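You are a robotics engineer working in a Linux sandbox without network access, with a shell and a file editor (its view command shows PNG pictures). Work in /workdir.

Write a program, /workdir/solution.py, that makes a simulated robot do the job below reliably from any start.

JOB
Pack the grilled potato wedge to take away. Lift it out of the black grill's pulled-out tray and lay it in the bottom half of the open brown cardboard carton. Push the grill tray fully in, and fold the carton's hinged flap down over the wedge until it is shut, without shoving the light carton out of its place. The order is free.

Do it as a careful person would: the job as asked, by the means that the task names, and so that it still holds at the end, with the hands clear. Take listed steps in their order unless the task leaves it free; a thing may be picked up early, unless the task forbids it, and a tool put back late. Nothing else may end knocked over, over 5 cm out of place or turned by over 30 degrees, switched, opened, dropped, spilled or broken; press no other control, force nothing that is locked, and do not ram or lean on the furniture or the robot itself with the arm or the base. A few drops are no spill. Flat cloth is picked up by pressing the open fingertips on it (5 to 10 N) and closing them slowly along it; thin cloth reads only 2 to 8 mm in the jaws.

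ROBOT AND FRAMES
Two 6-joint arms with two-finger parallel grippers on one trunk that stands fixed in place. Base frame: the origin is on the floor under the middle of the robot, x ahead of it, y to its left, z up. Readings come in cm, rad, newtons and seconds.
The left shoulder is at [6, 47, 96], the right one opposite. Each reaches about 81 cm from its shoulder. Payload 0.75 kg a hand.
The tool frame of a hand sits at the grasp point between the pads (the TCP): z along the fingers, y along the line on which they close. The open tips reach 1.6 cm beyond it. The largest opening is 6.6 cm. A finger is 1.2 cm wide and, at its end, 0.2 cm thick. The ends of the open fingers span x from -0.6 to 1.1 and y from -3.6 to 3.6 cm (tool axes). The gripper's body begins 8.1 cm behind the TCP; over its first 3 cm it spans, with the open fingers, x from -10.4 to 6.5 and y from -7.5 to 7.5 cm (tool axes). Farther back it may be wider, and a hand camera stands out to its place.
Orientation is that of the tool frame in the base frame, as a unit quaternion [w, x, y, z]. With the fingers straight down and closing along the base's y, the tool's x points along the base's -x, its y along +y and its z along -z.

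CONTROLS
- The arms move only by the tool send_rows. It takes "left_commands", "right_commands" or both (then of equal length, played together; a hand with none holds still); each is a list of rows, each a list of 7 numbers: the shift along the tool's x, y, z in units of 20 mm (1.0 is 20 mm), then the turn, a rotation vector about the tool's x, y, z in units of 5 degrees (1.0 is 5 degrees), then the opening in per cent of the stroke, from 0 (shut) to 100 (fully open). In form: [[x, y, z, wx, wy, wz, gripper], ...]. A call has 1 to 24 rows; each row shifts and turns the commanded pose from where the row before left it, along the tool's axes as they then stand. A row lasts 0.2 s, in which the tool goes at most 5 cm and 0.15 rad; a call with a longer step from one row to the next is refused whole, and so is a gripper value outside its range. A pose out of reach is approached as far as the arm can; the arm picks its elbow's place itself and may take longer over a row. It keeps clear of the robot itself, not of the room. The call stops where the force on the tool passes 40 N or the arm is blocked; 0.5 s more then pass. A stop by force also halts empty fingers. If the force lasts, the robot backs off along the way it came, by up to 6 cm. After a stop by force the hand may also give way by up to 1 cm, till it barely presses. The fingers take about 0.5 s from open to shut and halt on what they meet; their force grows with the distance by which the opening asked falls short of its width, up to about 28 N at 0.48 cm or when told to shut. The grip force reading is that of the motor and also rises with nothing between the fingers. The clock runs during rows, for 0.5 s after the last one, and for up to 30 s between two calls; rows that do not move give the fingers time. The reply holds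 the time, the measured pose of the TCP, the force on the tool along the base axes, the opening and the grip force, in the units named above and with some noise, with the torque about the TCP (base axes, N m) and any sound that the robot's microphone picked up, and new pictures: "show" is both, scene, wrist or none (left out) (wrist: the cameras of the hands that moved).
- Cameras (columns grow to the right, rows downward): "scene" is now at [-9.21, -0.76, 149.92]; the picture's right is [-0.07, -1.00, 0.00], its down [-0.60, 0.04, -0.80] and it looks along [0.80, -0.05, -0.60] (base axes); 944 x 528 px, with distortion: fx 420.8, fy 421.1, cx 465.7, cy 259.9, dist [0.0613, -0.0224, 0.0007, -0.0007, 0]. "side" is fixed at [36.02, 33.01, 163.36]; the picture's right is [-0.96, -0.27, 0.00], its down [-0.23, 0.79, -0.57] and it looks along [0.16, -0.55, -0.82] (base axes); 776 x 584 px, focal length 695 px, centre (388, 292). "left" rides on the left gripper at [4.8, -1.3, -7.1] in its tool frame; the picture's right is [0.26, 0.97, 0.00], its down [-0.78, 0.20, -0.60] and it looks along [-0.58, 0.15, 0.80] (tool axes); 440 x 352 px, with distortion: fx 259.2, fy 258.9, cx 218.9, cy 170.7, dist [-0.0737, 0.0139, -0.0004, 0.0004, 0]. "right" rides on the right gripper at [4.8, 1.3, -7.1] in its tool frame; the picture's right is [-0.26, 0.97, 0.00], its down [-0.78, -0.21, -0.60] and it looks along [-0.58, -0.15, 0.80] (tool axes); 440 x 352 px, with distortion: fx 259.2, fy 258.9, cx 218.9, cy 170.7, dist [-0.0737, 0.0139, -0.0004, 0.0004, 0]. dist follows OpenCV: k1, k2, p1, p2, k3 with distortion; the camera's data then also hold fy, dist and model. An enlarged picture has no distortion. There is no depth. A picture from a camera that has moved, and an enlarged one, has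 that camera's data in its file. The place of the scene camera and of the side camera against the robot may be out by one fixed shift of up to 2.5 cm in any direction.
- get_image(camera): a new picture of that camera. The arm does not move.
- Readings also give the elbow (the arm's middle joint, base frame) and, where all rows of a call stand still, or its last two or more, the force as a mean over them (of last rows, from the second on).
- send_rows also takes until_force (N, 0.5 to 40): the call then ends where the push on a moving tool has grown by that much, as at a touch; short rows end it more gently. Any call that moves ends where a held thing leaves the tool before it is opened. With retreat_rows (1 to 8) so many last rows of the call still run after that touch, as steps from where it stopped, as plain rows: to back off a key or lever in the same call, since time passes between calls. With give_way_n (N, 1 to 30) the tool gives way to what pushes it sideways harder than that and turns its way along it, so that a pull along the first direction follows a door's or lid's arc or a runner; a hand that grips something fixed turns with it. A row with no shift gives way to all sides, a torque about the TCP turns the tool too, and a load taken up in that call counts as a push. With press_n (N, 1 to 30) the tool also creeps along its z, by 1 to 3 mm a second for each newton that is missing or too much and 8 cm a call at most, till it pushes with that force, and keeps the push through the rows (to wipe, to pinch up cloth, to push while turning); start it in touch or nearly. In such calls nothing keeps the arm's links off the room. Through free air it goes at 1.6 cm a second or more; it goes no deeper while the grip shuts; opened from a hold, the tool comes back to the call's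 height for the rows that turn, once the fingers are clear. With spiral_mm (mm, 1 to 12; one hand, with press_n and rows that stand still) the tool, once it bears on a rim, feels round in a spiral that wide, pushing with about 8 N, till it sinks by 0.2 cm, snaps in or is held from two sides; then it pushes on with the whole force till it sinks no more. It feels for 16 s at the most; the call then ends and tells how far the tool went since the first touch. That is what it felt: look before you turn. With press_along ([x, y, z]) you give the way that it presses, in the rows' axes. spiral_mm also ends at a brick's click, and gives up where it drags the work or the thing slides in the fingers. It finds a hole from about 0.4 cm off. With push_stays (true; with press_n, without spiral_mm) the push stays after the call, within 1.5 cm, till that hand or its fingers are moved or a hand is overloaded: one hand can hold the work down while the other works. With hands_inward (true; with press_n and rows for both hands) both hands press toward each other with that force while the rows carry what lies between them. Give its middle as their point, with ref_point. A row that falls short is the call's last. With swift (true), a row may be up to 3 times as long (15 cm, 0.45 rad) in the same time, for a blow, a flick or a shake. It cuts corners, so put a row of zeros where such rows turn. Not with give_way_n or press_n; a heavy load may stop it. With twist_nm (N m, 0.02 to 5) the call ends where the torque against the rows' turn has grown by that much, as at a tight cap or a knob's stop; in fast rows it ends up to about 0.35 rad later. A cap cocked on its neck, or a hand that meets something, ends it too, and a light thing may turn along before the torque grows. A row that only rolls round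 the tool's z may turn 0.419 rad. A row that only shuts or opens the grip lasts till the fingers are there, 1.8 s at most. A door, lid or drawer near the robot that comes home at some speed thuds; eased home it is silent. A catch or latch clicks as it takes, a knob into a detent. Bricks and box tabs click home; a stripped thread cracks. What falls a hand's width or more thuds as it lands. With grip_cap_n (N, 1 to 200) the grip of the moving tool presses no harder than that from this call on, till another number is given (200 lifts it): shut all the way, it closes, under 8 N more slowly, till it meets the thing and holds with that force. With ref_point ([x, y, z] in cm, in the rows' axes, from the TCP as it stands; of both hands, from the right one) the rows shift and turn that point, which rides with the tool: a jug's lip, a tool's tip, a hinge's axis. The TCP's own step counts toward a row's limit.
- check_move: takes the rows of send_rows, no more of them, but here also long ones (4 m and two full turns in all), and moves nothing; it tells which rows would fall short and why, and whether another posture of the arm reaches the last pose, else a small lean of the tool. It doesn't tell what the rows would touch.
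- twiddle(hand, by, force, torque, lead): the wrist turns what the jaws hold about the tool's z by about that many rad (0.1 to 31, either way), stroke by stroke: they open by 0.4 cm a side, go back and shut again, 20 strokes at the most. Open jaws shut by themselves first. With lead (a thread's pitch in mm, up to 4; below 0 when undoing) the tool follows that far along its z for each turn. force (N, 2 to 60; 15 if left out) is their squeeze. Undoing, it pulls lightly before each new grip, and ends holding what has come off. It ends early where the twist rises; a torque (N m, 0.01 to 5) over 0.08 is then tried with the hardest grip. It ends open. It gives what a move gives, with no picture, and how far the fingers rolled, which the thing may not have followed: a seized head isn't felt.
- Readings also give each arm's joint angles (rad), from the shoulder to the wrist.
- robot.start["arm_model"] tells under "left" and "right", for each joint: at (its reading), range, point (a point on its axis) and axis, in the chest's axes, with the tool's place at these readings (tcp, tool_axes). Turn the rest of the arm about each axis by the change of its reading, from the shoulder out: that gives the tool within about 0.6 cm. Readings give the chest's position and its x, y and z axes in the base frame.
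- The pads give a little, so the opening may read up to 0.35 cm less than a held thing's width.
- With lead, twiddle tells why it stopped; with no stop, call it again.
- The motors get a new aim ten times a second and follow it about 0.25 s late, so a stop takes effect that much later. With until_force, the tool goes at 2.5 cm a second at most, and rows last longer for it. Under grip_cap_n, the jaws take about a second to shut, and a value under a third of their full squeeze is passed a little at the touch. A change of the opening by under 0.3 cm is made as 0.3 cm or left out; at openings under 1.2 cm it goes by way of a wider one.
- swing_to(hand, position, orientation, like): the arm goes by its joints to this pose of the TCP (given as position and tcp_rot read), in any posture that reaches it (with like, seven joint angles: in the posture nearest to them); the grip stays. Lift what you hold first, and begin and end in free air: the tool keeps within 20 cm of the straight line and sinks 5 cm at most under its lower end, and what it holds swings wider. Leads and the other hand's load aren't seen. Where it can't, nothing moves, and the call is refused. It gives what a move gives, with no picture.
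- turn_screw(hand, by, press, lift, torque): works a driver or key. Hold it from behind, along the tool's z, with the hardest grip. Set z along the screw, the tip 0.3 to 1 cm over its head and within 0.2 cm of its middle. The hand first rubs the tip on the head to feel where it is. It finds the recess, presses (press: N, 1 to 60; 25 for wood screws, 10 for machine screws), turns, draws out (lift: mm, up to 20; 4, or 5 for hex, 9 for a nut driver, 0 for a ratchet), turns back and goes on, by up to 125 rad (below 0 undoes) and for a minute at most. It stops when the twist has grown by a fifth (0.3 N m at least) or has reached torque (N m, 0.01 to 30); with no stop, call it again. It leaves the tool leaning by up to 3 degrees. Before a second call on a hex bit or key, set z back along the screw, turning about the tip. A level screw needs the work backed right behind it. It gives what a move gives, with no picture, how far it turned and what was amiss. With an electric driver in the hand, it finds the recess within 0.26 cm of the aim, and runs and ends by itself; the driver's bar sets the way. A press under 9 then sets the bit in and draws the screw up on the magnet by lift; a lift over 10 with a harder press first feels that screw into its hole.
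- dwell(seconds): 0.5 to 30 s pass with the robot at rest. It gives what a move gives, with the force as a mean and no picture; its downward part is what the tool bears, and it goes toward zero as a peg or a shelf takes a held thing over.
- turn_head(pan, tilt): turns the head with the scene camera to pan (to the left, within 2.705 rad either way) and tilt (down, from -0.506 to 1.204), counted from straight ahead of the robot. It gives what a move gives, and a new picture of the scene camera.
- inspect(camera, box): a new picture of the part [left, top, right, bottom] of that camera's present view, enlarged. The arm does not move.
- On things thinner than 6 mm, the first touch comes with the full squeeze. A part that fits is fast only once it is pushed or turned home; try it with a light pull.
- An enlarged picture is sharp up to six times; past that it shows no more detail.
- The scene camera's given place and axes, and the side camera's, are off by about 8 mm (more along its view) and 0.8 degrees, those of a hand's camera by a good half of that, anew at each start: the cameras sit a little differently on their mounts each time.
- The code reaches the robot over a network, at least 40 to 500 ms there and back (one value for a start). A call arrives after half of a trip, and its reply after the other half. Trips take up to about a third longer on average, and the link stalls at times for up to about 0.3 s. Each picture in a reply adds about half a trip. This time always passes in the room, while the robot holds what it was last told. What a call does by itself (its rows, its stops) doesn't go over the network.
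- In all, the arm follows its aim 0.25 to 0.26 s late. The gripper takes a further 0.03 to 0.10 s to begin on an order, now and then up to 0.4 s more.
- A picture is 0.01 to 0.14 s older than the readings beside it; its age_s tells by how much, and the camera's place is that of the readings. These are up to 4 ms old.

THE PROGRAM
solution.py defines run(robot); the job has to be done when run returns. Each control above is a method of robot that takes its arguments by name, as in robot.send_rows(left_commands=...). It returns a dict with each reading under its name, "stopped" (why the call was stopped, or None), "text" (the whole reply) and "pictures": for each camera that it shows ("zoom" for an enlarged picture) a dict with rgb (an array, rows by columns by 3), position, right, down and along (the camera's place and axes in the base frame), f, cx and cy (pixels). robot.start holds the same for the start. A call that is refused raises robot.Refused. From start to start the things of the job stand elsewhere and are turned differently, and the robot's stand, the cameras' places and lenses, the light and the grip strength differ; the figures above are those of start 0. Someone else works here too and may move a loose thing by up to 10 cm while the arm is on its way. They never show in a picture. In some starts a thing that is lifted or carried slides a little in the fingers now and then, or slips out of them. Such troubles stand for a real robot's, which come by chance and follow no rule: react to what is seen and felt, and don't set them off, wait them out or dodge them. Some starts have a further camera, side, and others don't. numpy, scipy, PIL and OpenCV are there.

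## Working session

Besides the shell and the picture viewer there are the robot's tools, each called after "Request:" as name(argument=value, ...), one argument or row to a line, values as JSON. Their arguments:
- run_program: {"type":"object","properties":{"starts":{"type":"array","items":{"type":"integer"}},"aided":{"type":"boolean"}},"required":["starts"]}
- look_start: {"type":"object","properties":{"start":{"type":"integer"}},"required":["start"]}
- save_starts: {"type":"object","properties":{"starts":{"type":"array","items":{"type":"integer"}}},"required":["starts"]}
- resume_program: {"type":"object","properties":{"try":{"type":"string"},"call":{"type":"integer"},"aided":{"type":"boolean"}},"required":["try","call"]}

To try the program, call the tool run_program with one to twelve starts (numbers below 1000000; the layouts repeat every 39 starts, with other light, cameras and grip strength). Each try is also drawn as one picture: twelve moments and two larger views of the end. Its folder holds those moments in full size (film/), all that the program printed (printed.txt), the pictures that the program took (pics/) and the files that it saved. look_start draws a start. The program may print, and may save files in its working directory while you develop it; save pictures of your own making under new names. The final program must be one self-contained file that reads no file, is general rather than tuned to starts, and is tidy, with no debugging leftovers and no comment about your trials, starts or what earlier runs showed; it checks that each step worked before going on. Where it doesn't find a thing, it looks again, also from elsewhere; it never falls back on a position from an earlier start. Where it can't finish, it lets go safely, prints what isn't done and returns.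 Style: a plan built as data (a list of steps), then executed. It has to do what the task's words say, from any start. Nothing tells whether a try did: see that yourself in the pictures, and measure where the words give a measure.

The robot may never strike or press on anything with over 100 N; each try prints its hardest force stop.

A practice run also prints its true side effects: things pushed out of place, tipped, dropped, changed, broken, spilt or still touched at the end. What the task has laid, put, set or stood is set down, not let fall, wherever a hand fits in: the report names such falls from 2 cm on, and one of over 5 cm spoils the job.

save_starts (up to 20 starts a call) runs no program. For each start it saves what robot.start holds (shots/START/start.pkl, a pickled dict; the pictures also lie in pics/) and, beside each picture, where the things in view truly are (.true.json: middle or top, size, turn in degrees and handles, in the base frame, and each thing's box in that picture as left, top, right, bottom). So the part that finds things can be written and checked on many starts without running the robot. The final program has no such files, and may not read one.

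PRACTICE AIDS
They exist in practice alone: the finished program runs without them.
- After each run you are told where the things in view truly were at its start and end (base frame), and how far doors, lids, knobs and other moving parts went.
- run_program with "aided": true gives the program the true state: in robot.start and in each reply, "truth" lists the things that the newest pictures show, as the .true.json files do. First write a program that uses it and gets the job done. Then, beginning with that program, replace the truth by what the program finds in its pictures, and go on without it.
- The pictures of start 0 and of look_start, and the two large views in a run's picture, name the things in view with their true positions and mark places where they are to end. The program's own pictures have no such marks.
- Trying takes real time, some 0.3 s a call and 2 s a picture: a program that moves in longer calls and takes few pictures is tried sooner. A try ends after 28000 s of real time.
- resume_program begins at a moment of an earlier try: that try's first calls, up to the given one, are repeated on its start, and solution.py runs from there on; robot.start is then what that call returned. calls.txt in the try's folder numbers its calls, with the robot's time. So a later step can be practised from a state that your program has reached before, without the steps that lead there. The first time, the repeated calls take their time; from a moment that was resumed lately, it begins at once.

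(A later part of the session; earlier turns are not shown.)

View /workdir/runs/060_start144/film.png

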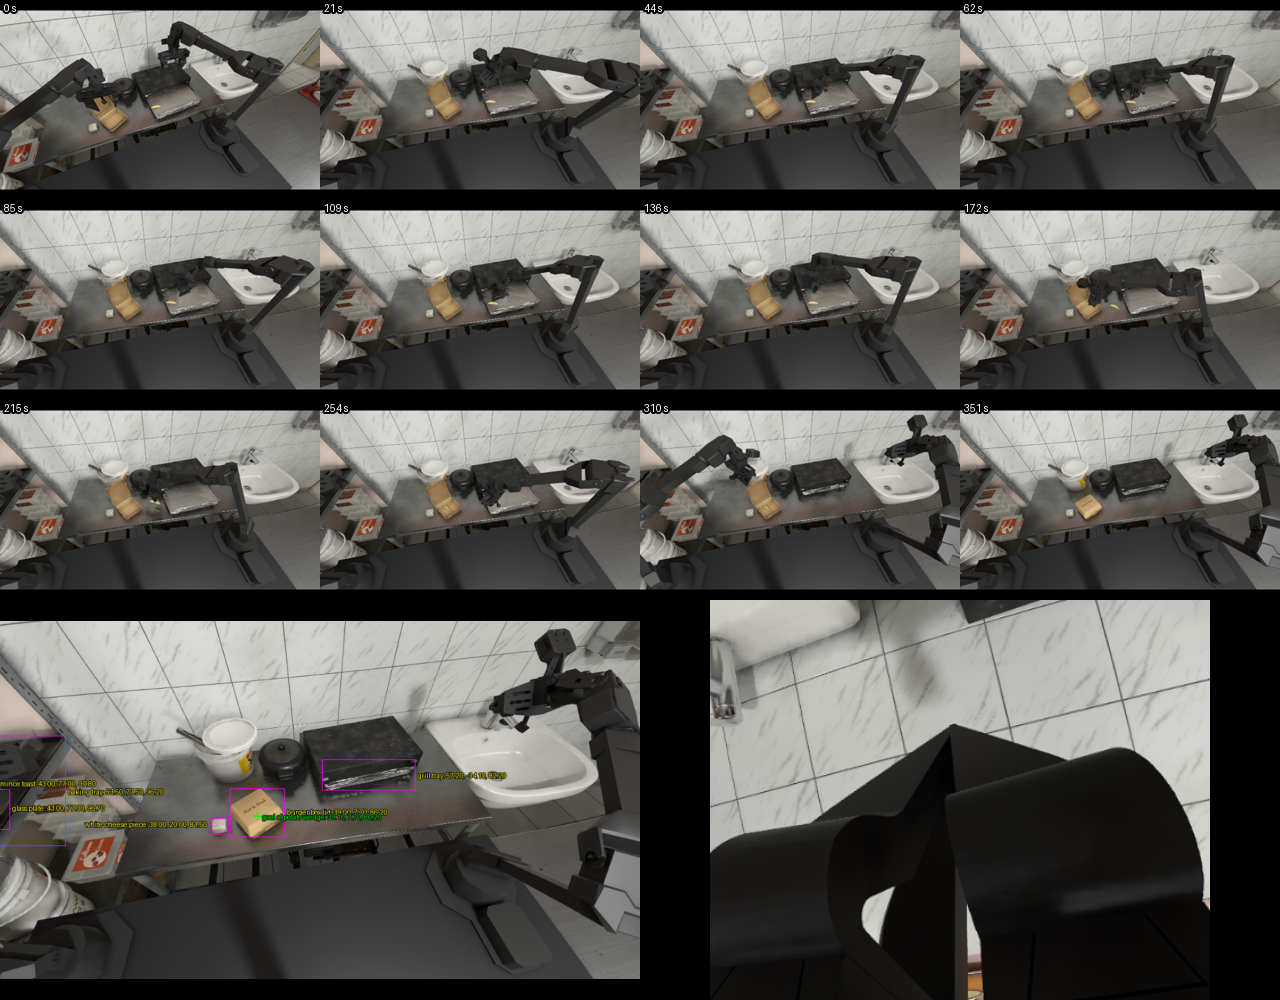

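```bash
cd /workdir; cmp solution.py dev/final_v37.py && echo same; grep -n "open(\|pickle\|import " solution.py; grep -n "#" solution.py | grep -v "# ---"
```

```text
same
7:import itertools
8:from dataclasses import dataclass, replace
9:from typing import Callable
11:import cv2
12:import numpy as np
13:from scipy.interpolate import BSpline
14:from scipy.ndimage import map_coordinates
15:from scipy.optimize import least_squares
16:from scipy.spatial.transform import Rotation
651:# Spheres that fill a finger (x, y beyond the pad, z, radius) and the rest of the hand.
```

Request:
run_program(
  starts=[29,30,31,32,33,34,35,36,37,38],
)

```text
start 29: the program ran to its end; ended at 253 s after 175 calls; force stops 0; side effects: none; picture: runs/061_start29/film.png
truly, at the start (base frame, cm): potato wedge middle [29.4, -42.1, 82.7], turned 102.0 degrees; burger box top [34.1, -5.0, 80.2], turned -48.0 degrees; grill tray middle [35.2, -40.2, 82.2], slid to 17.0 (shut 0.0, open 19.0); burger box lid middle [42.5, 2.5, 89.0], turned to 110.2 degrees (shut 0.0, open 165.0); mince toast middle [38.0, 72.0, 97.8], turned -20.0 degrees; glass plate middle [38.0, 72.0, 96.7], turned -90.0 degrees; baking tray middle [48.5, 72.5, 96.2], turned 0.0 degrees; party grill middle [56.5, -39.0, 84.6], turned -86.0 degrees; tongs middle [57.1, 72.9, 97.5], turned -20.0 degrees; food box middle [57.8, 73.5, 98.9], turned 0.0 degrees; tongs arm middle [59.1, 74.6, 97.4], turned to -0.0 degrees (shut 0.0, open 15.0); grill switch middle [62.0, -59.7, 84.5], turned to -26.0 degrees (shut -26.0, open 26.0); olive tongs middle [61.6, 15.4, 90.7], turned -85.0 degrees
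truly, at the end (base frame, cm): potato wedge middle [34.5, -5.8, 81.1], turned 135.0 degrees; burger box top [34.0, -5.3, 80.2], turned -49.0 degrees; grill tray middle [52.2, -39.0, 82.2], slid to 0.0 (shut 0.0, open 19.0); burger box lid middle [34.0, -5.3, 86.2], turned to -0.0 degrees (shut 0.0, open 165.0); baking tray middle [48.5, 72.5, 96.2], turned 0.0 degrees; tongs middle [57.1, 72.9, 97.5], turned -20.0 degrees; party grill middle [56.5, -39.0, 84.6], turned -86.0 degrees; food box middle [57.8, 73.5, 98.9], turned 0.0 degrees; grill switch middle [62.0, -59.7, 84.5], turned to -26.0 degrees (shut -26.0, open 26.0); tongs arm middle [59.1, 74.6, 97.4], turned to -0.0 degrees (shut 0.0, open 15.0)
truly, parts that move: grill tray slides from 0 (shut) to 190 (open) mm: 170 at the start, -0 to 170 on the way, 0 at the end; burger box lid turns from 0 (shut) to 165 (open) degrees: 110.2 at the start, -0 to 111.5 on the way, -0 at the end; tongs arm turns from 0 (shut) to 15 (open) degrees: -0 at the start, -0 to -0 on the way, -0 at the end; grill switch turns from -26 (shut) to 26 (open) degrees: -26 at the start, -26 to -26 on the way, -26 at the end; waffle iron lid turns from 0 (shut) to 84 (open) degrees: -0 at the start, -0 to -0 on the way, -0 at the end; olive tongs arm turns from 0 (shut) to 7 (open) degrees: -0 at the start, -0 to -0 on the way, -0 at the end
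Done: the wedge is in the carton, the tray is in and the flap is shut.

start 30: the program ran to its end; ended at 196 s after 132 calls; force stops 0; side effects: none; picture: runs/061_start30/film.png
truly, at the start (base frame, cm): potato wedge middle [34.8, -22.2, 82.7], turned 103.0 degrees; burger box top [38.5, 8.0, 80.2], turned -106.0 degrees; grill tray middle [40.2, -35.2, 82.2], slid to 17.0 (shut 0.0, open 19.0); burger box lid middle [49.3, 4.9, 89.0], turned to 110.2 degrees (shut 0.0, open 165.0); burger box middle [38.5, 8.0, 81.8], turned -106.0 degrees; white cheese piece middle [38.0, 20.0, 81.5], turned -90.0 degrees; party grill middle [61.5, -34.0, 84.6], turned -86.0 degrees; pail lid middle [65.8, 13.4, 95.9], turned -90.0 degrees; waffle iron lid middle [63.2, -3.5, 86.5], turned to -0.0 degrees (shut 0.0, open 84.0); olive tongs arm middle [64.7, 18.5, 88.8], turned to -0.0 degrees (shut 0.0, open 7.0); waffle iron middle [62.8, -3.5, 83.0], turned -90.0 degrees
truly, at the end (base frame, cm): potato wedge middle [38.6, 9.6, 81.1], turned 147.0 degrees; burger box top [38.3, 7.7, 80.2], turned -106.0 degrees; grill tray middle [57.2, -34.1, 82.2], slid to 0.0 (shut 0.0, open 19.0); burger box lid middle [38.2, 7.7, 86.2], turned to -0.0 degrees (shut 0.0, open 165.0); mince toast middle [43.0, 77.0, 97.8], turned -20.0 degrees; glass plate middle [43.0, 77.0, 96.7], turned -90.0 degrees; white cheese piece middle [38.0, 20.0, 81.5], turned -90.0 degrees; baking tray middle [53.5, 77.5, 96.2], turned 0.0 degrees; party grill middle [61.5, -34.0, 84.6], turned -86.0 degrees; grill switch middle [66.9, -54.7, 84.5], turned to -26.0 degrees (shut -26.0, open 26.0)
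truly, parts that move: grill tray slides from 0 (shut) to 190 (open) mm: 170 at the start, -0 to 170 on the way, 0 at the end; burger box lid turns from 0 (shut) to 165 (open) degrees: 110.2 at the start, -0 to 111.5 on the way, -0 at the end; waffle iron lid turns from 0 (shut) to 84 (open) degrees: -0 at the start, -0 to -0 on the way, -0 at the end; olive tongs arm turns from 0 (shut) to 7 (open) degrees: -0 at the start, -0 to -0 on the way, -0 at the end; grill switch turns from -26 (shut) to 26 (open) degrees: -26 at the start, -26 to -26 on the way, -26 at the end
Done: the wedge is in the carton, the tray is in and the flap is shut.

start 31: the program ran to its end; ended at 199 s after 133 calls; force stops 0; side effects: none; picture: runs/061_start31/film.png
truly, at the start (base frame, cm): potato wedge middle [39.6, -34.9, 82.7], turned -126.0 degrees; burger box top [38.2, 6.5, 80.2], turned 155.0 degrees; grill tray middle [40.2, -35.2, 82.2], slid to 17.0 (shut 0.0, open 19.0); burger box lid middle [33.4, -3.7, 89.0], turned to 110.2 degrees (shut 0.0, open 165.0); burger box middle [38.2, 6.5, 81.8], turned 155.0 degrees; white cheese piece middle [38.0, 20.0, 81.5], turned -90.0 degrees; waffle iron lid middle [63.2, -3.5, 86.5], turned to -0.0 degrees (shut 0.0, open 84.0); pail lid middle [65.8, 13.4, 95.9], turned -90.0 degrees; waffle iron middle [62.8, -3.5, 83.0], turned -90.0 degrees; party grill middle [61.5, -34.0, 84.6], turned -86.0 degrees; olive tongs arm middle [64.7, 18.5, 88.8], turned to -0.0 degrees (shut 0.0, open 7.0)
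truly, at the end (base frame, cm): potato wedge middle [37.4, 6.6, 81.1], turned -121.0 degrees; burger box top [38.3, 6.6, 80.2], turned 155.0 degrees; grill tray middle [57.2, -34.1, 82.2], slid to 0.0 (shut 0.0, open 19.0); burger box lid middle [38.3, 6.7, 86.2], turned to -0.0 degrees (shut 0.0, open 165.0); glass plate middle [43.0, 77.0, 96.7], turned -90.0 degrees; white cheese piece middle [38.0, 20.0, 81.5], turned -90.0 degrees; baking tray middle [53.5, 77.5, 96.2], turned 0.0 degrees
truly, parts that move: grill tray slides from 0 (shut) to 190 (open) mm: 170 at the start, -0 to 170.3 on the way, 0 at the end; burger box lid turns from 0 (shut) to 165 (open) degrees: 110.2 at the start, -0 to 110.4 on the way, -0 at the end; waffle iron lid turns from 0 (shut) to 84 (open) degrees: -0 at the start, -0 to -0 on the way, -0 at the end; olive tongs arm turns from 0 (shut) to 7 (open) degrees: -0 at the start, -0 to -0 on the way, -0 at the end
Done: the wedge is in the carton, the tray is in and the flap is shut.

start 32: the program ran to its end; ended at 219 s after 168 calls; force stops 0; side effects: none; picture: runs/061_start32/film.png
truly, at the start (base frame, cm): potato wedge middle [55.4, -23.2, 82.7], turned 67.0 degrees; burger box top [48.7, 4.3, 80.2], turned -30.0 degrees; grill tray middle [50.2, -35.2, 82.2], slid to 17.0 (shut 0.0, open 19.0); burger box lid middle [54.4, 14.0, 89.0], turned to 110.2 degrees (shut 0.0, open 165.0); burger box middle [48.7, 4.3, 81.8], turned -30.0 degrees; white cheese piece middle [48.0, 20.0, 81.5], turned -90.0 degrees
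truly, at the end (base frame, cm): potato wedge middle [50.0, 4.1, 81.1], turned 56.0 degrees; burger box top [48.5, 4.3, 80.2], turned -30.0 degrees; grill tray middle [67.2, -34.1, 82.2], slid to 0.0 (shut 0.0, open 19.0); burger box lid middle [48.5, 4.2, 86.2], turned to -0.0 degrees (shut 0.0, open 165.0); mince toast middle [53.0, 77.0, 97.8], turned -20.0 degrees; glass plate middle [53.0, 77.0, 96.7], turned -90.0 degrees; pizza pan middle [21.0, 79.5, 96.3], turned -50.0 degrees; white cheese piece middle [48.0, 20.0, 81.5], turned -90.0 degrees
truly, parts that move: grill tray slides from 0 (shut) to 190 (open) mm: 170 at the start, -0 to 170.3 on the way, 0 at the end; burger box lid turns from 0 (shut) to 165 (open) degrees: 110.2 at the start, -0 to 111.1 on the way, -0 at the end; waffle iron lid turns from 0 (shut) to 84 (open) degrees: -0 at the start, -0 to -0 on the way, -0 at the end; olive tongs arm turns from 0 (shut) to 7 (open) degrees: -0 at the start, -0 to -0 on the way, -0 at the end
Done: the wedge is in the carton, the tray is in and the flap is shut.

start 33: the program ran to its end; ended at 417 s after 289 calls; force stops 0; side effects: none; picture: runs/061_start33/film.png
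truly, at the start (base frame, cm): potato wedge middle [34.1, -30.1, 82.7], turned 89.0 degrees; burger box top [33.7, 5.2, 80.2], turned 160.0 degrees; grill tray middle [40.2, -35.2, 82.2], slid to 17.0 (shut 0.0, open 19.0); burger box lid middle [29.8, -5.4, 89.0], turned to 110.2 degrees (shut 0.0, open 165.0); burger box middle [33.7, 5.2, 81.8], turned 160.0 degrees; white cheese piece middle [38.0, 20.0, 81.5], turned -90.0 degrees; pail lid middle [65.8, 13.4, 95.9], turned -90.0 degrees; waffle iron lid middle [63.2, -3.5, 86.5], turned to -0.0 degrees (shut 0.0, open 84.0); olive tongs arm middle [64.7, 18.5, 88.8], turned to -0.0 degrees (shut 0.0, open 7.0); waffle iron middle [62.8, -3.5, 83.0], turned -90.0 degrees; olives pail middle [66.0, 16.8, 87.5], turned -28.0 degrees; olive tongs middle [66.6, 20.4, 90.7], turned -85.0 degrees
truly, at the end (base frame, cm): potato wedge middle [34.5, 6.4, 81.0], turned 134.0 degrees; burger box top [33.8, 5.4, 80.2], turned 160.0 degrees; grill tray middle [57.2, -34.0, 82.2], slid to 0.0 (shut 0.0, open 19.0); burger box lid middle [33.8, 5.5, 86.2], turned to -0.0 degrees (shut 0.0, open 165.0); glass plate middle [43.0, 77.0, 96.7], turned -90.0 degrees; white cheese piece middle [38.0, 20.0, 81.5], turned -90.0 degrees; baking tray middle [53.5, 77.5, 96.2], turned 0.0 degrees; roast peppers jar middle [62.2, 74.0, 136.6], turned -20.0 degrees
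truly, parts that move: grill tray slides from 0 (shut) to 190 (open) mm: 170 at the start, -0 to 170 on the way, 0 at the end; burger box lid turns from 0 (shut) to 165 (open) degrees: 110.2 at the start, -0 to 110.7 on the way, -0 at the end; waffle iron lid turns from 0 (shut) to 84 (open) degrees: -0 at the start, -0 to -0 on the way, -0 at the end; olive tongs arm turns from 0 (shut) to 7 (open) degrees: -0 at the start, -0 to -0 on the way, -0 at the end
lay the wedge in the carton: the right arm was stopped: stopped in row 11 (right hand): the held thing left the tool; the commanded pose is now the measured one
find the wedge and make room round it: the wedge lies otherwise than it first seemed
lay the wedge in the carton: the right arm was stopped: stopped in row 4 (right hand): the held thing left the tool; the commanded pose is now the measured one
Done: the wedge is in the carton, the tray is in and the flap is shut.

start 34: the program ran to its end; ended at 203 s after 140 calls; force stops 0; side effects: none; picture: runs/061_start34/film.png
truly, at the start (base frame, cm): potato wedge middle [45.3, -21.4, 82.7], turned -103.0 degrees; burger box top [44.1, 4.7, 80.2], turned -29.0 degrees; grill tray middle [50.2, -35.2, 82.2], slid to 17.0 (shut 0.0, open 19.0); burger box lid middle [49.6, 14.5, 89.0], turned to 110.3 degrees (shut 0.0, open 165.0); burger box middle [44.1, 4.7, 81.8], turned -29.0 degrees; white cheese piece middle [48.0, 20.0, 81.5], turned -90.0 degrees
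truly, at the end (base frame, cm): potato wedge middle [44.6, 6.1, 81.1], turned 151.0 degrees; burger box top [44.0, 4.2, 80.2], turned -28.0 degrees; grill tray middle [67.2, -34.1, 82.2], slid to 0.0 (shut 0.0, open 19.0); burger box lid middle [44.0, 4.1, 86.2], turned to -0.0 degrees (shut 0.0, open 165.0); mince toast middle [53.0, 77.0, 97.8], turned -20.0 degrees; glass plate middle [53.0, 77.0, 96.7], turned -90.0 degrees; pizza pan middle [21.0, 79.5, 96.3], turned -50.0 degrees; white cheese piece middle [48.0, 20.0, 81.5], turned -90.0 degrees
truly, parts that move: grill tray slides from 0 (shut) to 190 (open) mm: 170 at the start, -0 to 170 on the way, 0 at the end; burger box lid turns from 0 (shut) to 165 (open) degrees: 110.3 at the start, 0 to 151.4 on the way, -0 at the end; waffle iron lid turns from 0 (shut) to 84 (open) degrees: -0 at the start, -0 to -0 on the way, -0 at the end; olive tongs arm turns from 0 (shut) to 7 (open) degrees: -0 at the start, -0 to -0 on the way, -0 at the end
Done: the wedge is in the carton, the tray is in and the flap is shut.

start 35: the program ran to its end; ended at 197 s after 135 calls; force stops 0; side effects: none; picture: runs/061_start35/film.png
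truly, at the start (base frame, cm): potato wedge middle [44.0, -24.0, 82.7], turned 132.0 degrees; burger box top [33.8, 3.3, 80.2], turned -113.0 degrees; grill tray middle [40.2, -35.2, 82.2], slid to 17.0 (shut 0.0, open 19.0); burger box lid middle [44.2, -1.1, 89.0], turned to 110.2 degrees (shut 0.0, open 165.0); burger box middle [33.8, 3.3, 81.8], turned -113.0 degrees; white cheese piece middle [38.0, 20.0, 81.5], turned -90.0 degrees; pail lid middle [65.8, 13.4, 95.9], turned -90.0 degrees; waffle iron lid middle [63.2, -3.5, 86.5], turned to -0.0 degrees (shut 0.0, open 84.0); olive tongs arm middle [64.7, 18.5, 88.8], turned to -0.0 degrees (shut 0.0, open 7.0); waffle iron middle [62.8, -3.5, 83.0], turned -90.0 degrees; party grill middle [61.5, -34.0, 84.6], turned -86.0 degrees; olive tongs middle [66.6, 20.4, 90.7], turned -85.0 degrees; olives pail middle [66.0, 16.8, 87.5], turned -28.0 degrees
truly, at the end (base frame, cm): potato wedge middle [34.6, 4.4, 81.1], turned 136.0 degrees; burger box top [34.0, 3.8, 80.2], turned -113.0 degrees; grill tray middle [57.2, -34.1, 82.2], slid to 0.0 (shut 0.0, open 19.0); burger box lid middle [33.9, 3.8, 86.2], turned to -0.0 degrees (shut 0.0, open 165.0); white cheese piece middle [38.0, 20.0, 81.5], turned -90.0 degrees; baking tray middle [53.5, 77.5, 96.2], turned 0.0 degrees; party grill middle [61.5, -34.0, 84.6], turned -86.0 degrees; grill switch middle [66.9, -54.7, 84.5], turned to -26.0 degrees (shut -26.0, open 26.0); roast peppers jar middle [62.2, 74.0, 136.6], turned -20.0 degrees
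truly, parts that move: grill tray slides from 0 (shut) to 190 (open) mm: 170 at the start, -0 to 170 on the way, 0 at the end; burger box lid turns from 0 (shut) to 165 (open) degrees: 110.2 at the start, -0 to 111.6 on the way, -0 at the end; waffle iron lid turns from 0 (shut) to 84 (open) degrees: -0 at the start, -0 to -0 on the way, -0 at the end; olive tongs arm turns from 0 (shut) to 7 (open) degrees: -0 at the start, -0 to -0 on the way, -0 at the end; grill switch turns from -26 (shut) to 26 (open) degrees: -26 at the start, -26 to -26 on the way, -26 at the end
lay the wedge in the carton: the right arm was stopped: stopped in row 5 (right hand): the held thing left the tool; the commanded pose is now the measured one
Done: the wedge is in the carton, the tray is in and the flap is shut.

start 36: the program ran to its end; ended at 96 s after 82 calls; force stops 0; side effects: none; picture: runs/061_start36/film.png
truly, at the start (base frame, cm): potato wedge middle [36.6, -39.1, 82.7], turned -94.0 degrees; burger box top [33.9, -1.2, 80.2], turned 122.0 degrees; grill tray middle [40.2, -35.2, 82.2], slid to 17.0 (shut 0.0, open 19.0); burger box lid middle [24.4, -7.2, 89.0], turned to 110.2 degrees (shut 0.0, open 165.0); glass plate middle [43.0, 77.0, 96.7], turned -90.0 degrees; baking tray middle [53.5, 77.5, 96.2], turned 0.0 degrees; white cheese piece middle [38.0, 20.0, 81.5], turned -90.0 degrees; tongs middle [62.2, 77.9, 97.5], turned -20.0 degrees; food box middle [62.8, 78.5, 98.9], turned 0.0 degrees; olive tongs middle [66.6, 20.4, 90.7], turned -85.0 degrees; olive tongs arm middle [64.7, 18.5, 88.8], turned to -0.0 degrees (shut 0.0, open 7.0); pail handle middle [32.4, 76.5, 75.2], turned to -0.0 degrees (shut 0.0, open 234.0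); pail lid middle [30.0, 83.0, 81.7], turned 80.0 degrees; pail lid middle [65.8, 13.4, 95.9], turned -90.0 degrees; olives pail middle [66.0, 16.8, 87.5], turned -28.0 degrees
truly, at the end (base frame, cm): potato wedge middle [36.6, -39.1, 82.7], turned -94.0 degrees; burger box top [33.9, -1.2, 80.2], turned 122.0 degrees; grill tray middle [40.2, -35.2, 82.2], slid to 17.0 (shut 0.0, open 19.0); burger box lid middle [24.4, -7.2, 89.0], turned to 110.2 degrees (shut 0.0, open 165.0); mince toast middle [43.0, 77.0, 97.8], turned -20.0 degrees; glass plate middle [43.0, 77.0, 96.7], turned -90.0 degrees; pail lid middle [40.5, 79.5, 131.3], turned -90.0 degrees; pail middle [40.5, 79.5, 138.7], turned -70.0 degrees; white cheese piece middle [38.0, 20.0, 81.5], turned -90.0 degrees; baking tray middle [53.5, 77.5, 96.2], turned 0.0 degrees; capers jar middle [54.8, 77.0, 136.4], turned 10.0 degrees; party grill middle [61.5, -34.0, 84.6], turned -86.0 degrees; grill switch middle [66.9, -54.7, 84.5], turned to -26.0 degrees (shut -26.0, open 26.0)
truly, parts that move: grill tray slides from 0 (shut) to 190 (open) mm: 170 at the start, 170 to 170 on the way, 170 at the end; burger box lid turns from 0 (shut) to 165 (open) degrees: 110.2 at the start, 110.2 to 110.2 on the way, 110.2 at the end; olive tongs arm turns from 0 (shut) to 7 (open) degrees: -0 at the start, -0 to -0 on the way, -0 at the end; pail handle turns from 0 (shut) to 234 (open) degrees: -0 at the start, -0 to -0 on the way, -0 at the end; grill switch turns from -26 (shut) to 26 (open) degrees: -26 at the start, -26 to -26 on the way, -26 at the end; waffle iron lid turns from 0 (shut) to 84 (open) degrees: -0 at the start, -0 to -0 on the way, -0 at the end
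find the carton and the grill: the right hand's camera does not show the carton where the scene camera does
find the carton and the grill: the right hand's camera does not show the carton where the scene camera does
find the carton and the grill: the right hand's camera does not show the carton where the scene camera does
Not done: find the carton and the grill; find the wedge and make room round it; fold the flap shut; lay the wedge in the carton; lift the wedge out; push the tray in

start 37: the program ran to its end; ended at 195 s after 128 calls; force stops 0; side effects: potato wedge was let fall 3 cm into its place; picture: runs/061_start37/film.png
truly, at the start (base frame, cm): potato wedge middle [33.3, -32.2, 82.7], turned -27.0 degrees; burger box top [33.1, -5.0, 80.2], turned 7.0 degrees; grill tray middle [35.2, -40.2, 82.2], slid to 17.0 (shut 0.0, open 19.0); burger box lid middle [31.6, 6.2, 89.0], turned to 110.2 degrees (shut 0.0, open 165.0); mince toast middle [38.0, 72.0, 97.8], turned -20.0 degrees; glass plate middle [38.0, 72.0, 96.7], turned -90.0 degrees; baking tray middle [48.5, 72.5, 96.2], turned 0.0 degrees; tongs middle [57.1, 72.9, 97.5], turned -20.0 degrees; food box middle [57.8, 73.5, 98.9], turned 0.0 degrees; tongs arm middle [59.1, 74.6, 97.4], turned to -0.0 degrees (shut 0.0, open 15.0); party grill middle [56.5, -39.0, 84.6], turned -86.0 degrees; olive tongs middle [61.6, 15.4, 90.7], turned -85.0 degrees; white cheese piece middle [33.0, 15.0, 81.5], turned -90.0 degrees; pail handle middle [27.4, 71.5, 75.2], turned to -0.0 degrees (shut 0.0, open 234.0); olive tongs arm middle [59.7, 13.5, 88.8], turned to -0.0 degrees (shut 0.0, open 7.0); pail lid middle [25.0, 78.0, 81.7], turned 80.0 degrees
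truly, at the end (base frame, cm): potato wedge middle [33.1, -5.2, 81.1], turned -42.0 degrees; burger box top [33.2, -5.1, 80.2], turned 8.0 degrees; grill tray middle [52.2, -39.0, 82.2], slid to 0.0 (shut 0.0, open 19.0); burger box lid middle [33.2, -5.2, 86.2], turned to -0.0 degrees (shut 0.0, open 165.0); mince toast middle [38.0, 72.0, 97.8], turned -20.0 degrees; glass plate middle [38.0, 72.0, 96.7], turned -90.0 degrees; baking tray middle [48.5, 72.5, 96.2], turned 0.0 degrees; tongs middle [57.1, 72.9, 97.5], turned -20.0 degrees; party grill middle [56.5, -39.0, 84.6], turned -86.0 degrees; food box middle [57.8, 73.5, 98.9], turned 0.0 degrees
truly, parts that move: grill tray slides from 0 (shut) to 190 (open) mm: 170 at the start, -0 to 170 on the way, 0 at the end; burger box lid turns from 0 (shut) to 165 (open) degrees: 110.2 at the start, -0 to 110.8 on the way, -0 at the end; tongs arm turns from 0 (shut) to 15 (open) degrees: -0 at the start, -0 to -0 on the way, -0 at the end; pail handle turns from 0 (shut) to 234 (open) degrees: -0 at the start, -0 to -0 on the way, -0 at the end; olive tongs arm turns from 0 (shut) to 7 (open) degrees: -0 at the start, -0 to -0 on the way, -0 at the end; waffle iron lid turns from 0 (shut) to 84 (open) degrees: -0 at the start, -0 to -0 on the way, -0 at the end
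lay the wedge in the carton: the right arm was stopped: stopped in row 13 (right hand): the held thing left the tool; the commanded pose is now the measured one
Done: the wedge is in the carton, the tray is in and the flap is shut.

start 38: the program ran to its end; ended at 282 s after 169 calls; force stops 0; side effects: none; picture: runs/061_start38/film.png
truly, at the start (base frame, cm): potato wedge middle [50.2, -20.7, 82.7], turned -3.0 degrees; burger box top [44.2, -2.0, 80.2], turned -87.0 degrees; grill tray middle [50.2, -35.2, 82.2], slid to 17.0 (shut 0.0, open 19.0); burger box lid middle [55.5, -1.4, 89.0], turned to 110.2 degrees (shut 0.0, open 165.0); burger box middle [44.2, -2.0, 81.8], turned -87.0 degrees; white cheese piece middle [48.0, 20.0, 81.5], turned -90.0 degrees
truly, at the end (base frame, cm): potato wedge middle [44.3, -1.9, 81.1], turned 90.0 degrees; burger box top [43.8, -1.9, 80.2], turned -86.0 degrees; grill tray middle [67.2, -34.1, 82.2], slid to 0.0 (shut 0.0, open 19.0); burger box lid middle [43.7, -1.9, 86.2], turned to -0.0 degrees (shut 0.0, open 165.0); mince toast middle [53.0, 77.0, 97.8], turned -20.0 degrees; glass plate middle [53.0, 77.0, 96.7], turned -90.0 degrees; pizza pan middle [21.0, 79.5, 96.3], turned -50.0 degrees; white cheese piece middle [48.0, 20.0, 81.5], turned -90.0 degrees
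truly, parts that move: grill tray slides from 0 (shut) to 190 (open) mm: 170 at the start, -0 to 170 on the way, 0 at the end; burger box lid turns from 0 (shut) to 165 (open) degrees: 110.2 at the start, -0 to 111.4 on the way, -0 at the end; waffle iron lid turns from 0 (shut) to 84 (open) degrees: -0 at the start, -0 to -0 on the way, -0 at the end; olive tongs arm turns from 0 (shut) to 7 (open) degrees: -0 at the start, -0 to -0 on the way, -0 at the end
Done: the wedge is in the carton, the tray is in and the flap is shut.
```

```bash
cd /workdir; ls; ls runs | tail -30; ls runs/061_start36 runs/061_start36/pics; cat runs/061_start36/printed.txt; cat runs/061_start36/calls.txt
```

```text
dev
pics
runs
shots
solution.py
src
src_v20
src_v24
src_v28
src_v30
src_v31
src_v32
src_v33
src_v34
src_v35
src_v36
src_v37
start0
058_start100
058_start15
058_start195
059_start100
059_start14
059_start15
059_start195
059_start87
060_start125
060_start126
060_start129
060_start131
060_start133
060_start135
060_start138
060_start139
060_start142
060_start144
060_start167
060_start234
061_start29
061_start30
061_start31
061_start32
061_start33
061_start34
061_start35
061_start36
061_start37
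061_start38
runs/061_start36:
calls.txt
film
film.png
pics
printed.txt
solution.py

runs/061_start36/pics:
000_left.json
000_left.png
000_right.json
000_right.png
000_scene.json
000_scene.png
000_side.json
000_side.png
003_right.json
003_right.png
007_left.json
007_left.png
008_scene.json
008_scene.png
009_zoom.json
009_zoom.png
010_scene.json
010_scene.png
011_zoom.json
011_zoom.png
017_zoom.json
017_zoom.png
018_right.json
018_right.png
021_zoom.json
021_zoom.png
022_right.json
022_right.png
026_zoom.json
026_zoom.png
027_right.json
027_right.png
032_zoom.json
032_zoom.png
033_right.json
033_right.png
034_scene.json
034_scene.png
035_zoom.json
035_zoom.png
036_scene.json
036_scene.png
037_zoom.json
037_zoom.png
038_scene.json
038_scene.png
039_zoom.json
039_zoom.png
043_zoom.json
043_zoom.png
044_right.json
044_right.png
049_zoom.json
049_zoom.png
050_right.json
050_right.png
055_zoom.json
055_zoom.png
056_right.json
056_right.png
060_zoom.json
060_zoom.png
061_right.json
061_right.png
062_scene.json
062_scene.png
063_zoom.json
063_zoom.png
064_scene.json
064_scene.png
065_zoom.json
065_zoom.png
066_scene.json
066_scene.png
067_zoom.json
067_zoom.png
070_zoom.json
070_zoom.png
071_right.json
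071_right.png
075_zoom.json
075_zoom.png
076_right.json
076_right.png
081_zoom.json
081_zoom.png
082_right.json
082_right.png
087_zoom.json
087_zoom.png
088_right.json
088_right.png
find the carton and the grill: the right hand's camera does not show the carton where the scene camera does
find the carton and the grill: the right hand's camera does not show the carton where the scene camera does
find the carton and the grill: the right hand's camera does not show the carton where the scene camera does
Not done: find the carton and the grill; find the wedge and make room round it; fold the flap shut; lay the wedge in the carton; lift the wedge out; push the tray in
1 1.1 s send_rows
2 3.7 s send_rows
3 4.5 s send_rows
4 5.7 s send_rows
5 8.5 s send_rows
6 9.4 s send_rows
7 11.1 s turn_head
8 11.3 s inspect
9 13.4 s turn_head
10 14.0 s inspect
11 15.2 s send_rows
12 18.2 s send_rows
13 21.2 s send_rows
14 22.0 s send_rows
15 22.1 s inspect
16 23.2 s send_rows
17 24.6 s send_rows
18 25.8 s send_rows
19 25.9 s inspect
20 27.0 s send_rows
21 28.3 s send_rows
22 29.9 s send_rows
23 30.2 s inspect
24 31.4 s send_rows
25 32.9 s send_rows
26 34.3 s send_rows
27 35.1 s send_rows
28 35.3 s inspect
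29 36.4 s send_rows
30 37.7 s turn_head
31 37.9 s inspect
32 41.9 s turn_head
33 42.6 s inspect
34 44.1 s turn_head
35 44.8 s inspect
36 45.9 s send_rows
37 46.8 s send_rows
38 47.6 s send_rows
39 47.7 s inspect
40 48.8 s send_rows
41 50.3 s send_rows
42 51.5 s send_rows
43 52.3 s send_rows
44 52.4 s inspect
45 53.5 s send_rows
46 54.7 s send_rows
47 56.4 s send_rows
48 57.2 s send_rows
49 57.3 s inspect
50 58.4 s send_rows
51 60.0 s send_rows
52 61.4 s send_rows
53 61.5 s inspect
54 62.6 s send_rows
55 64.4 s turn_head
56 64.6 s inspect
57 68.8 s turn_head
58 69.4 s inspect
59 70.8 s turn_head
60 71.4 s inspect
61 72.6 s send_rows
62 73.7 s send_rows
63 73.8 s inspect
64 74.8 s send_rows
65 76.1 s send_rows
66 77.4 s send_rows
67 77.5 s inspect
68 78.5 s send_rows
69 79.7 s send_rows
70 81.4 s send_rows
71 82.2 s send_rows
72 82.3 s inspect
73 83.3 s send_rows
74 84.6 s send_rows
75 86.0 s send_rows
76 86.8 s send_rows
77 86.9 s inspect
78 88.0 s send_rows
79 91.3 s send_rows
80 94.1 s send_rows
81 94.9 s send_rows
82 95.7 s send_rows
```

```bash
cd /workdir; wc -l src/*; cat src/e_job.py
```

```text
  258 src/a_base.py
  381 src/b_vision.py
  298 src/c_arm.py
  318 src/d_plan.py
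  225 src/e_job.py
  378 src/f_run.py
 1858 total


# ------------------------------------------------------------------------- what the robot knows

WORKTOP_AIM = np.array([42.0, -12.0, 80.0])
HEAD_SWEEP = ((0, 0), (0.35, -0.1), (-0.35, -0.1), (0, -0.3))
BENCH_FRONT, BENCH_TOP = 17.5, -12.7
FLAP_OPEN, FLAP_AJAR = np.radians([85, 110, 135]), np.radians([0, 25, 55])


class Job:
    """The robot, and the things as they were last seen."""

    def __init__(self, robot):
        self.robot = robot
        self.arms = [Arm(robot, "right"), Arm(robot, "left")]
        self.scene = Picture(robot.start["pictures"]["scene"])
        self.carton = self.grill = self.table = self.wedge = self.correction = None
        self.carrier, self.hold, self.taken_at = self.arms[0], None, None
        self.pinches = self.slides = self.pulls = self.misses = 0
        self.mirages = []
        self.fumbled = self.tray_touched = self.laid = self.packed = self.tray_home = self.flap_home = False

    @property
    def top(self):
        """A height for the TCP that clears everything on the worktop."""
        return self.table + 27

    def fixtures(self):
        bench = self.arms[0].shoulder * [0, 0, 1] + self.arms[0].offset * [1, 1, 0]
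        return [Box.spanning(self.table * Z, np.eye(3), (0, -100, -10), (100, 100, 0), 1.5, touch=1.0),
                Box.spanning(bench, np.eye(3), (-40, -62, BENCH_TOP - 5), (BENCH_FRONT, 62, BENCH_TOP), 2.0),
                *self.grill.body_boxes()]

    def obstacles(self):
        return self.fixtures() + self.grill.tray_boxes() + self.carton.boxes()

    def travel(self, arm, pose):
        """Takes one empty hand to a pose, with the other out of its way."""
        for other in self.arms:
            if other is not arm:
                self.park(other)
        arm.travel(pose, self.obstacles(), self.top)

    def carry(self, pose):
        """Takes the held wedge, low and smoothly, to over a pose."""
        arm, boxes = self.carrier, self.fixtures() + self.grill.tray_boxes()
        path = plan_carry(arm, pose, self.hold.load, self.carton, self.grill, boxes)
        arm.follow(eased([arm.pose, path[0]], 1.5))
        arm.follow(eased(path, 2.6))

    def set_down(self, pose):
        """Lowers the held wedge till it rests, near this pose, and lets go of it."""
        arm, above = self.carrier, shifted(pose, 1.2 * Z)
        arm.follow(eased([arm.pose, above], 1.5))
        arm.settle(above, 0.5)
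        if arm.feel(above, -Z, 0.3, 3) is None:
            raise Setback("the wedge did not come to rest")
        arm.grip(RELEASE_OPENING)
        arm.glide(shifted(arm.pose, 2 * Z))

    def park(self, arm):
        """Takes a hand out of the way: with the wedge, to over where that was taken from."""
        if arm.holding:
            self.carry(self.taken_at)
        elif self.grill is None and not arm.parked:
            arm.follow(between(arm.pose, arm.rest_pose, 3))
        elif not arm.parked:
            arm.travel(arm.rest_pose, self.obstacles(), self.top)

    def back_off(self, arm, distance=8):
        """Takes a hand up and away from what it was working at, by the way with most room."""
        ways = [Z + share * away for share in (0, 0.5, 1.5) for away in (-arm.frame[:, 2], -self.grill.axes[:, 0])]
        ends = [arm.drawn_in(shifted(arm.pose, way * distance / length(way)), FULL_REACH - 1) for way in ways]
        paths = [between(arm.pose, end, 1.5) for end in ends]
        arm.follow(min(paths, key=lambda path: (arm.crowding(path, arm.width, self.obstacles()) ** 2).sum()))

    def seen(self, data):
        picture = Picture(data)
        for arm in self.arms:
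            picture.hide(arm.shadows(1.5 if arm.aligned else 4))
        return picture

    def aim_head(self, pan, tilt):
        sight = WORKTOP_AIM - self.scene.origin
        reply = self.robot.turn_head(pan=float(bearing(sight) + pan),
                                     tilt=float(min(np.arctan2(-sight[2], length(sight[:2])) + tilt, 1.2)))
        self.scene = self.seen(reply["pictures"]["scene"])

    def look(self, centre, half_width):
        """An enlarged picture of the scene camera round a point."""
        size = np.array(self.scene.hidden.shape[::-1])
        half = size * min(half_width * self.scene.scale(centre) / size[0], 0.5)
        middle = np.clip(self.scene.project(centre), half, size - half)
        box = [int(edge) for edge in (*(middle - half), *(middle + half))]
        return self.seen(self.robot.inspect(camera="scene", box=box)["pictures"]["zoom"])

    def carton_stays(self):
        """Looks whether the carton still stands as last seen, and keeps what it sees if so.

        The angle of a flap that an arm partly hides can't be told, and is left as it was.
        """
        picture = self.look(self.carton.middle, 30)
        flap = picture.cover(self.carton.hulls()[1:])
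        swing = 1e-4 if (flap & picture.hidden).sum() > 0.03 * flap.sum() else 0.2
        fit = fit_carton(picture, self.carton, np.zeros(8), [1, 1, 0.1, 0.1, swing] + [1e-4] * 3, picture.origin)
        stays = fit.overlap > 0.8 and fit.carton.differs(self.carton) < 1.2
        if stays and fit.good:
            self.carton = fit.carton
        return stays

    def find_carton(self):
        """Finds the carton anew. At first it is open, and its foot gives the height of the worktop."""
        first = self.grill is None
        table, spread = (WORKTOP_AIM[2], 3) if first else (self.table, 0.1)
        for sweep in HEAD_SWEEP:
            self.aim_head(*sweep)
            for pixels in map(pixels_of, patches(self.scene.tan > TAN)[:3]):
                middle = self.scene.cast(pixels.mean(0), table + 5)
                if len(pixels) < 50 * self.scene.scale(middle) ** 2 or length(middle - WORKTOP_AIM) > 55:
                    continue
                picture = self.look(middle, 30)
                fit = max((search_carton(picture, middle - 5 * Z, flaps, spread)
                           for flaps in ([FLAP_OPEN] if first else [FLAP_OPEN, FLAP_AJAR])), key=lambda fit: fit.merit)
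                if fit.good:
                    self.carton, self.table = fit.carton, fit.carton.base[2] if first else table
                    return
            for arm in self.arms:
                self.park(arm)
        raise Setback("the carton is not to be seen")

    def update_carton(self):
        """Returns whether the carton has moved, having found it again if so."""
        moved = not self.carton_stays()
        if moved:
            self.find_carton()
        return moved

    def find_grill(self):
        for sweep in HEAD_SWEEP:
            self.aim_head(*sweep)
            rough, _ = locate_grill(self.scene, self.table)
            picture = self.look(rough.at(0, 0, 4), 42)
            grill, quality = locate_grill(picture, self.table, rough)
            out, clearness = tray_travel(picture, grill)
            if quality > 0.45 and clearness > 0.08:
                self.grill, self.tray_touched = replace(grill, out=out), False
                return
        raise Setback("the grill and its tray are not to be seen")

    def wedge_in(self, picture, passed_over=()):
        """The loose wedge in a picture, if there is one apart from the places to pass over."""
        return next((wedge for wedge in loose_wedges(picture, self.carton, self.grill)
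                     if all(length(wedge.foot - place) > 2.5 for place in passed_over)), None)

    def seen_again(self, picture):
        """The wedge as a closer picture shows it. If it isn't there, far views of that place are no longer trusted."""
        for wedge in loose_wedges(picture, self.carton, self.grill):
            if length(wedge.foot - self.wedge.foot) < 4:
                return wedge
        self.mirages.append(self.wedge.foot)
        raise Setback("the wedge is no longer where it was seen")

    def look_from_above(self, arm, place, distance):
        self.travel(arm, plan_view(arm, place, distance, self.obstacles(), self.carton.boxes()))
        if arm.opening != STROKE:
            arm.grip(STROKE)
        return arm.look()

    def look_in_carton(self):
        """Looks whether the wedge lies in the carton; a fainter mark will do once it was felt to rest there."""
        self.update_carton()
        for distance in (24, 29):
            mark = floor_mark(self.look_from_above(self.carrier, self.carton.base, distance), self.carton)
            self.packed = mark > (0.018 if self.laid else 0.032)
            if self.packed:
                break
        return self.packed

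    def find_wedge(self):
        """Looks from where the cameras are, then from above; None if the wedge has got into the carton."""
        places = [self.grill.at(-9, left, Grill.TRAY_FLOOR) for left in (0, 22, -10, 45)]
        pictures = [self.carrier.look()] + [self.look(place, 36) for place in places[:2]]
        sightings = filter(None, [self.wedge_in(picture, self.mirages) for picture in pictures])
        wedge = max(sightings, key=lambda wedge: min(wedge.seen, 5.5), default=None)
        if self.pinches and not (wedge and self.grill.in_tray(wedge.foot)) and self.look_in_carton():
            return None
        if wedge:
            return wedge
        round_carton = self.carton.base + 9 * heading(self.carton.yaw + np.arange(4) * np.pi / 2)
        for place in [self.wedge.foot] * bool(self.wedge) + places + list(round_carton):
            arm = min(self.arms, key=lambda arm: length(arm.shoulder - place) + 20 * (not arm.aligned))
            self.align(arm)
            wedge = (self.wedge_in(self.look_from_above(arm, place, 30))
                     or self.wedge_in(self.look(place, 36), self.mirages))
            if wedge:
                return wedge
        raise Setback("the wedge is not to be seen")

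    def update_wedge(self):
        """Finds the wedge anew, and with it the tray, which slides easily, if the fingers have stood in that."""
        self.wedge, self.correction = self.correction or self.find_wedge(), None
        if self.wedge and self.grill.in_tray(self.wedge.foot):
            self.wedge = self.wedge.completed(self.grill)
            if self.tray_touched:
                self.park(self.carrier)
                self.find_grill()

    def align(self, arm):
        """Learns where the hand truly is and how it is turned, from its view of the carton."""
        for distance in (33, 38, 29, 35):
            if arm.aligned:
                return
            arm.grip(STROKE)
            self.travel(arm, plan_view(arm, self.carton.middle, distance, self.obstacles()))
            if self.update_carton():
                continue
            fit = sight_carton(arm.look(), self.carton, arm.place, 1.5 if self.arms[0].aligned else 2.5)
            error = self.carton.base - fit.carton.base
            if fit.good and length(arm.offset + error) < 6.5 and length(fit.twist) < 0.25:
                arm.calibrate(arm.place + error, turn(fit.twist) @ arm.frame)
                for other in self.arms:
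                    other.offset = other.offset if other.aligned else arm.offset
        if not arm.aligned:
            raise Setback(f"the {arm.side} hand's camera does not show the carton where the scene camera does")
```

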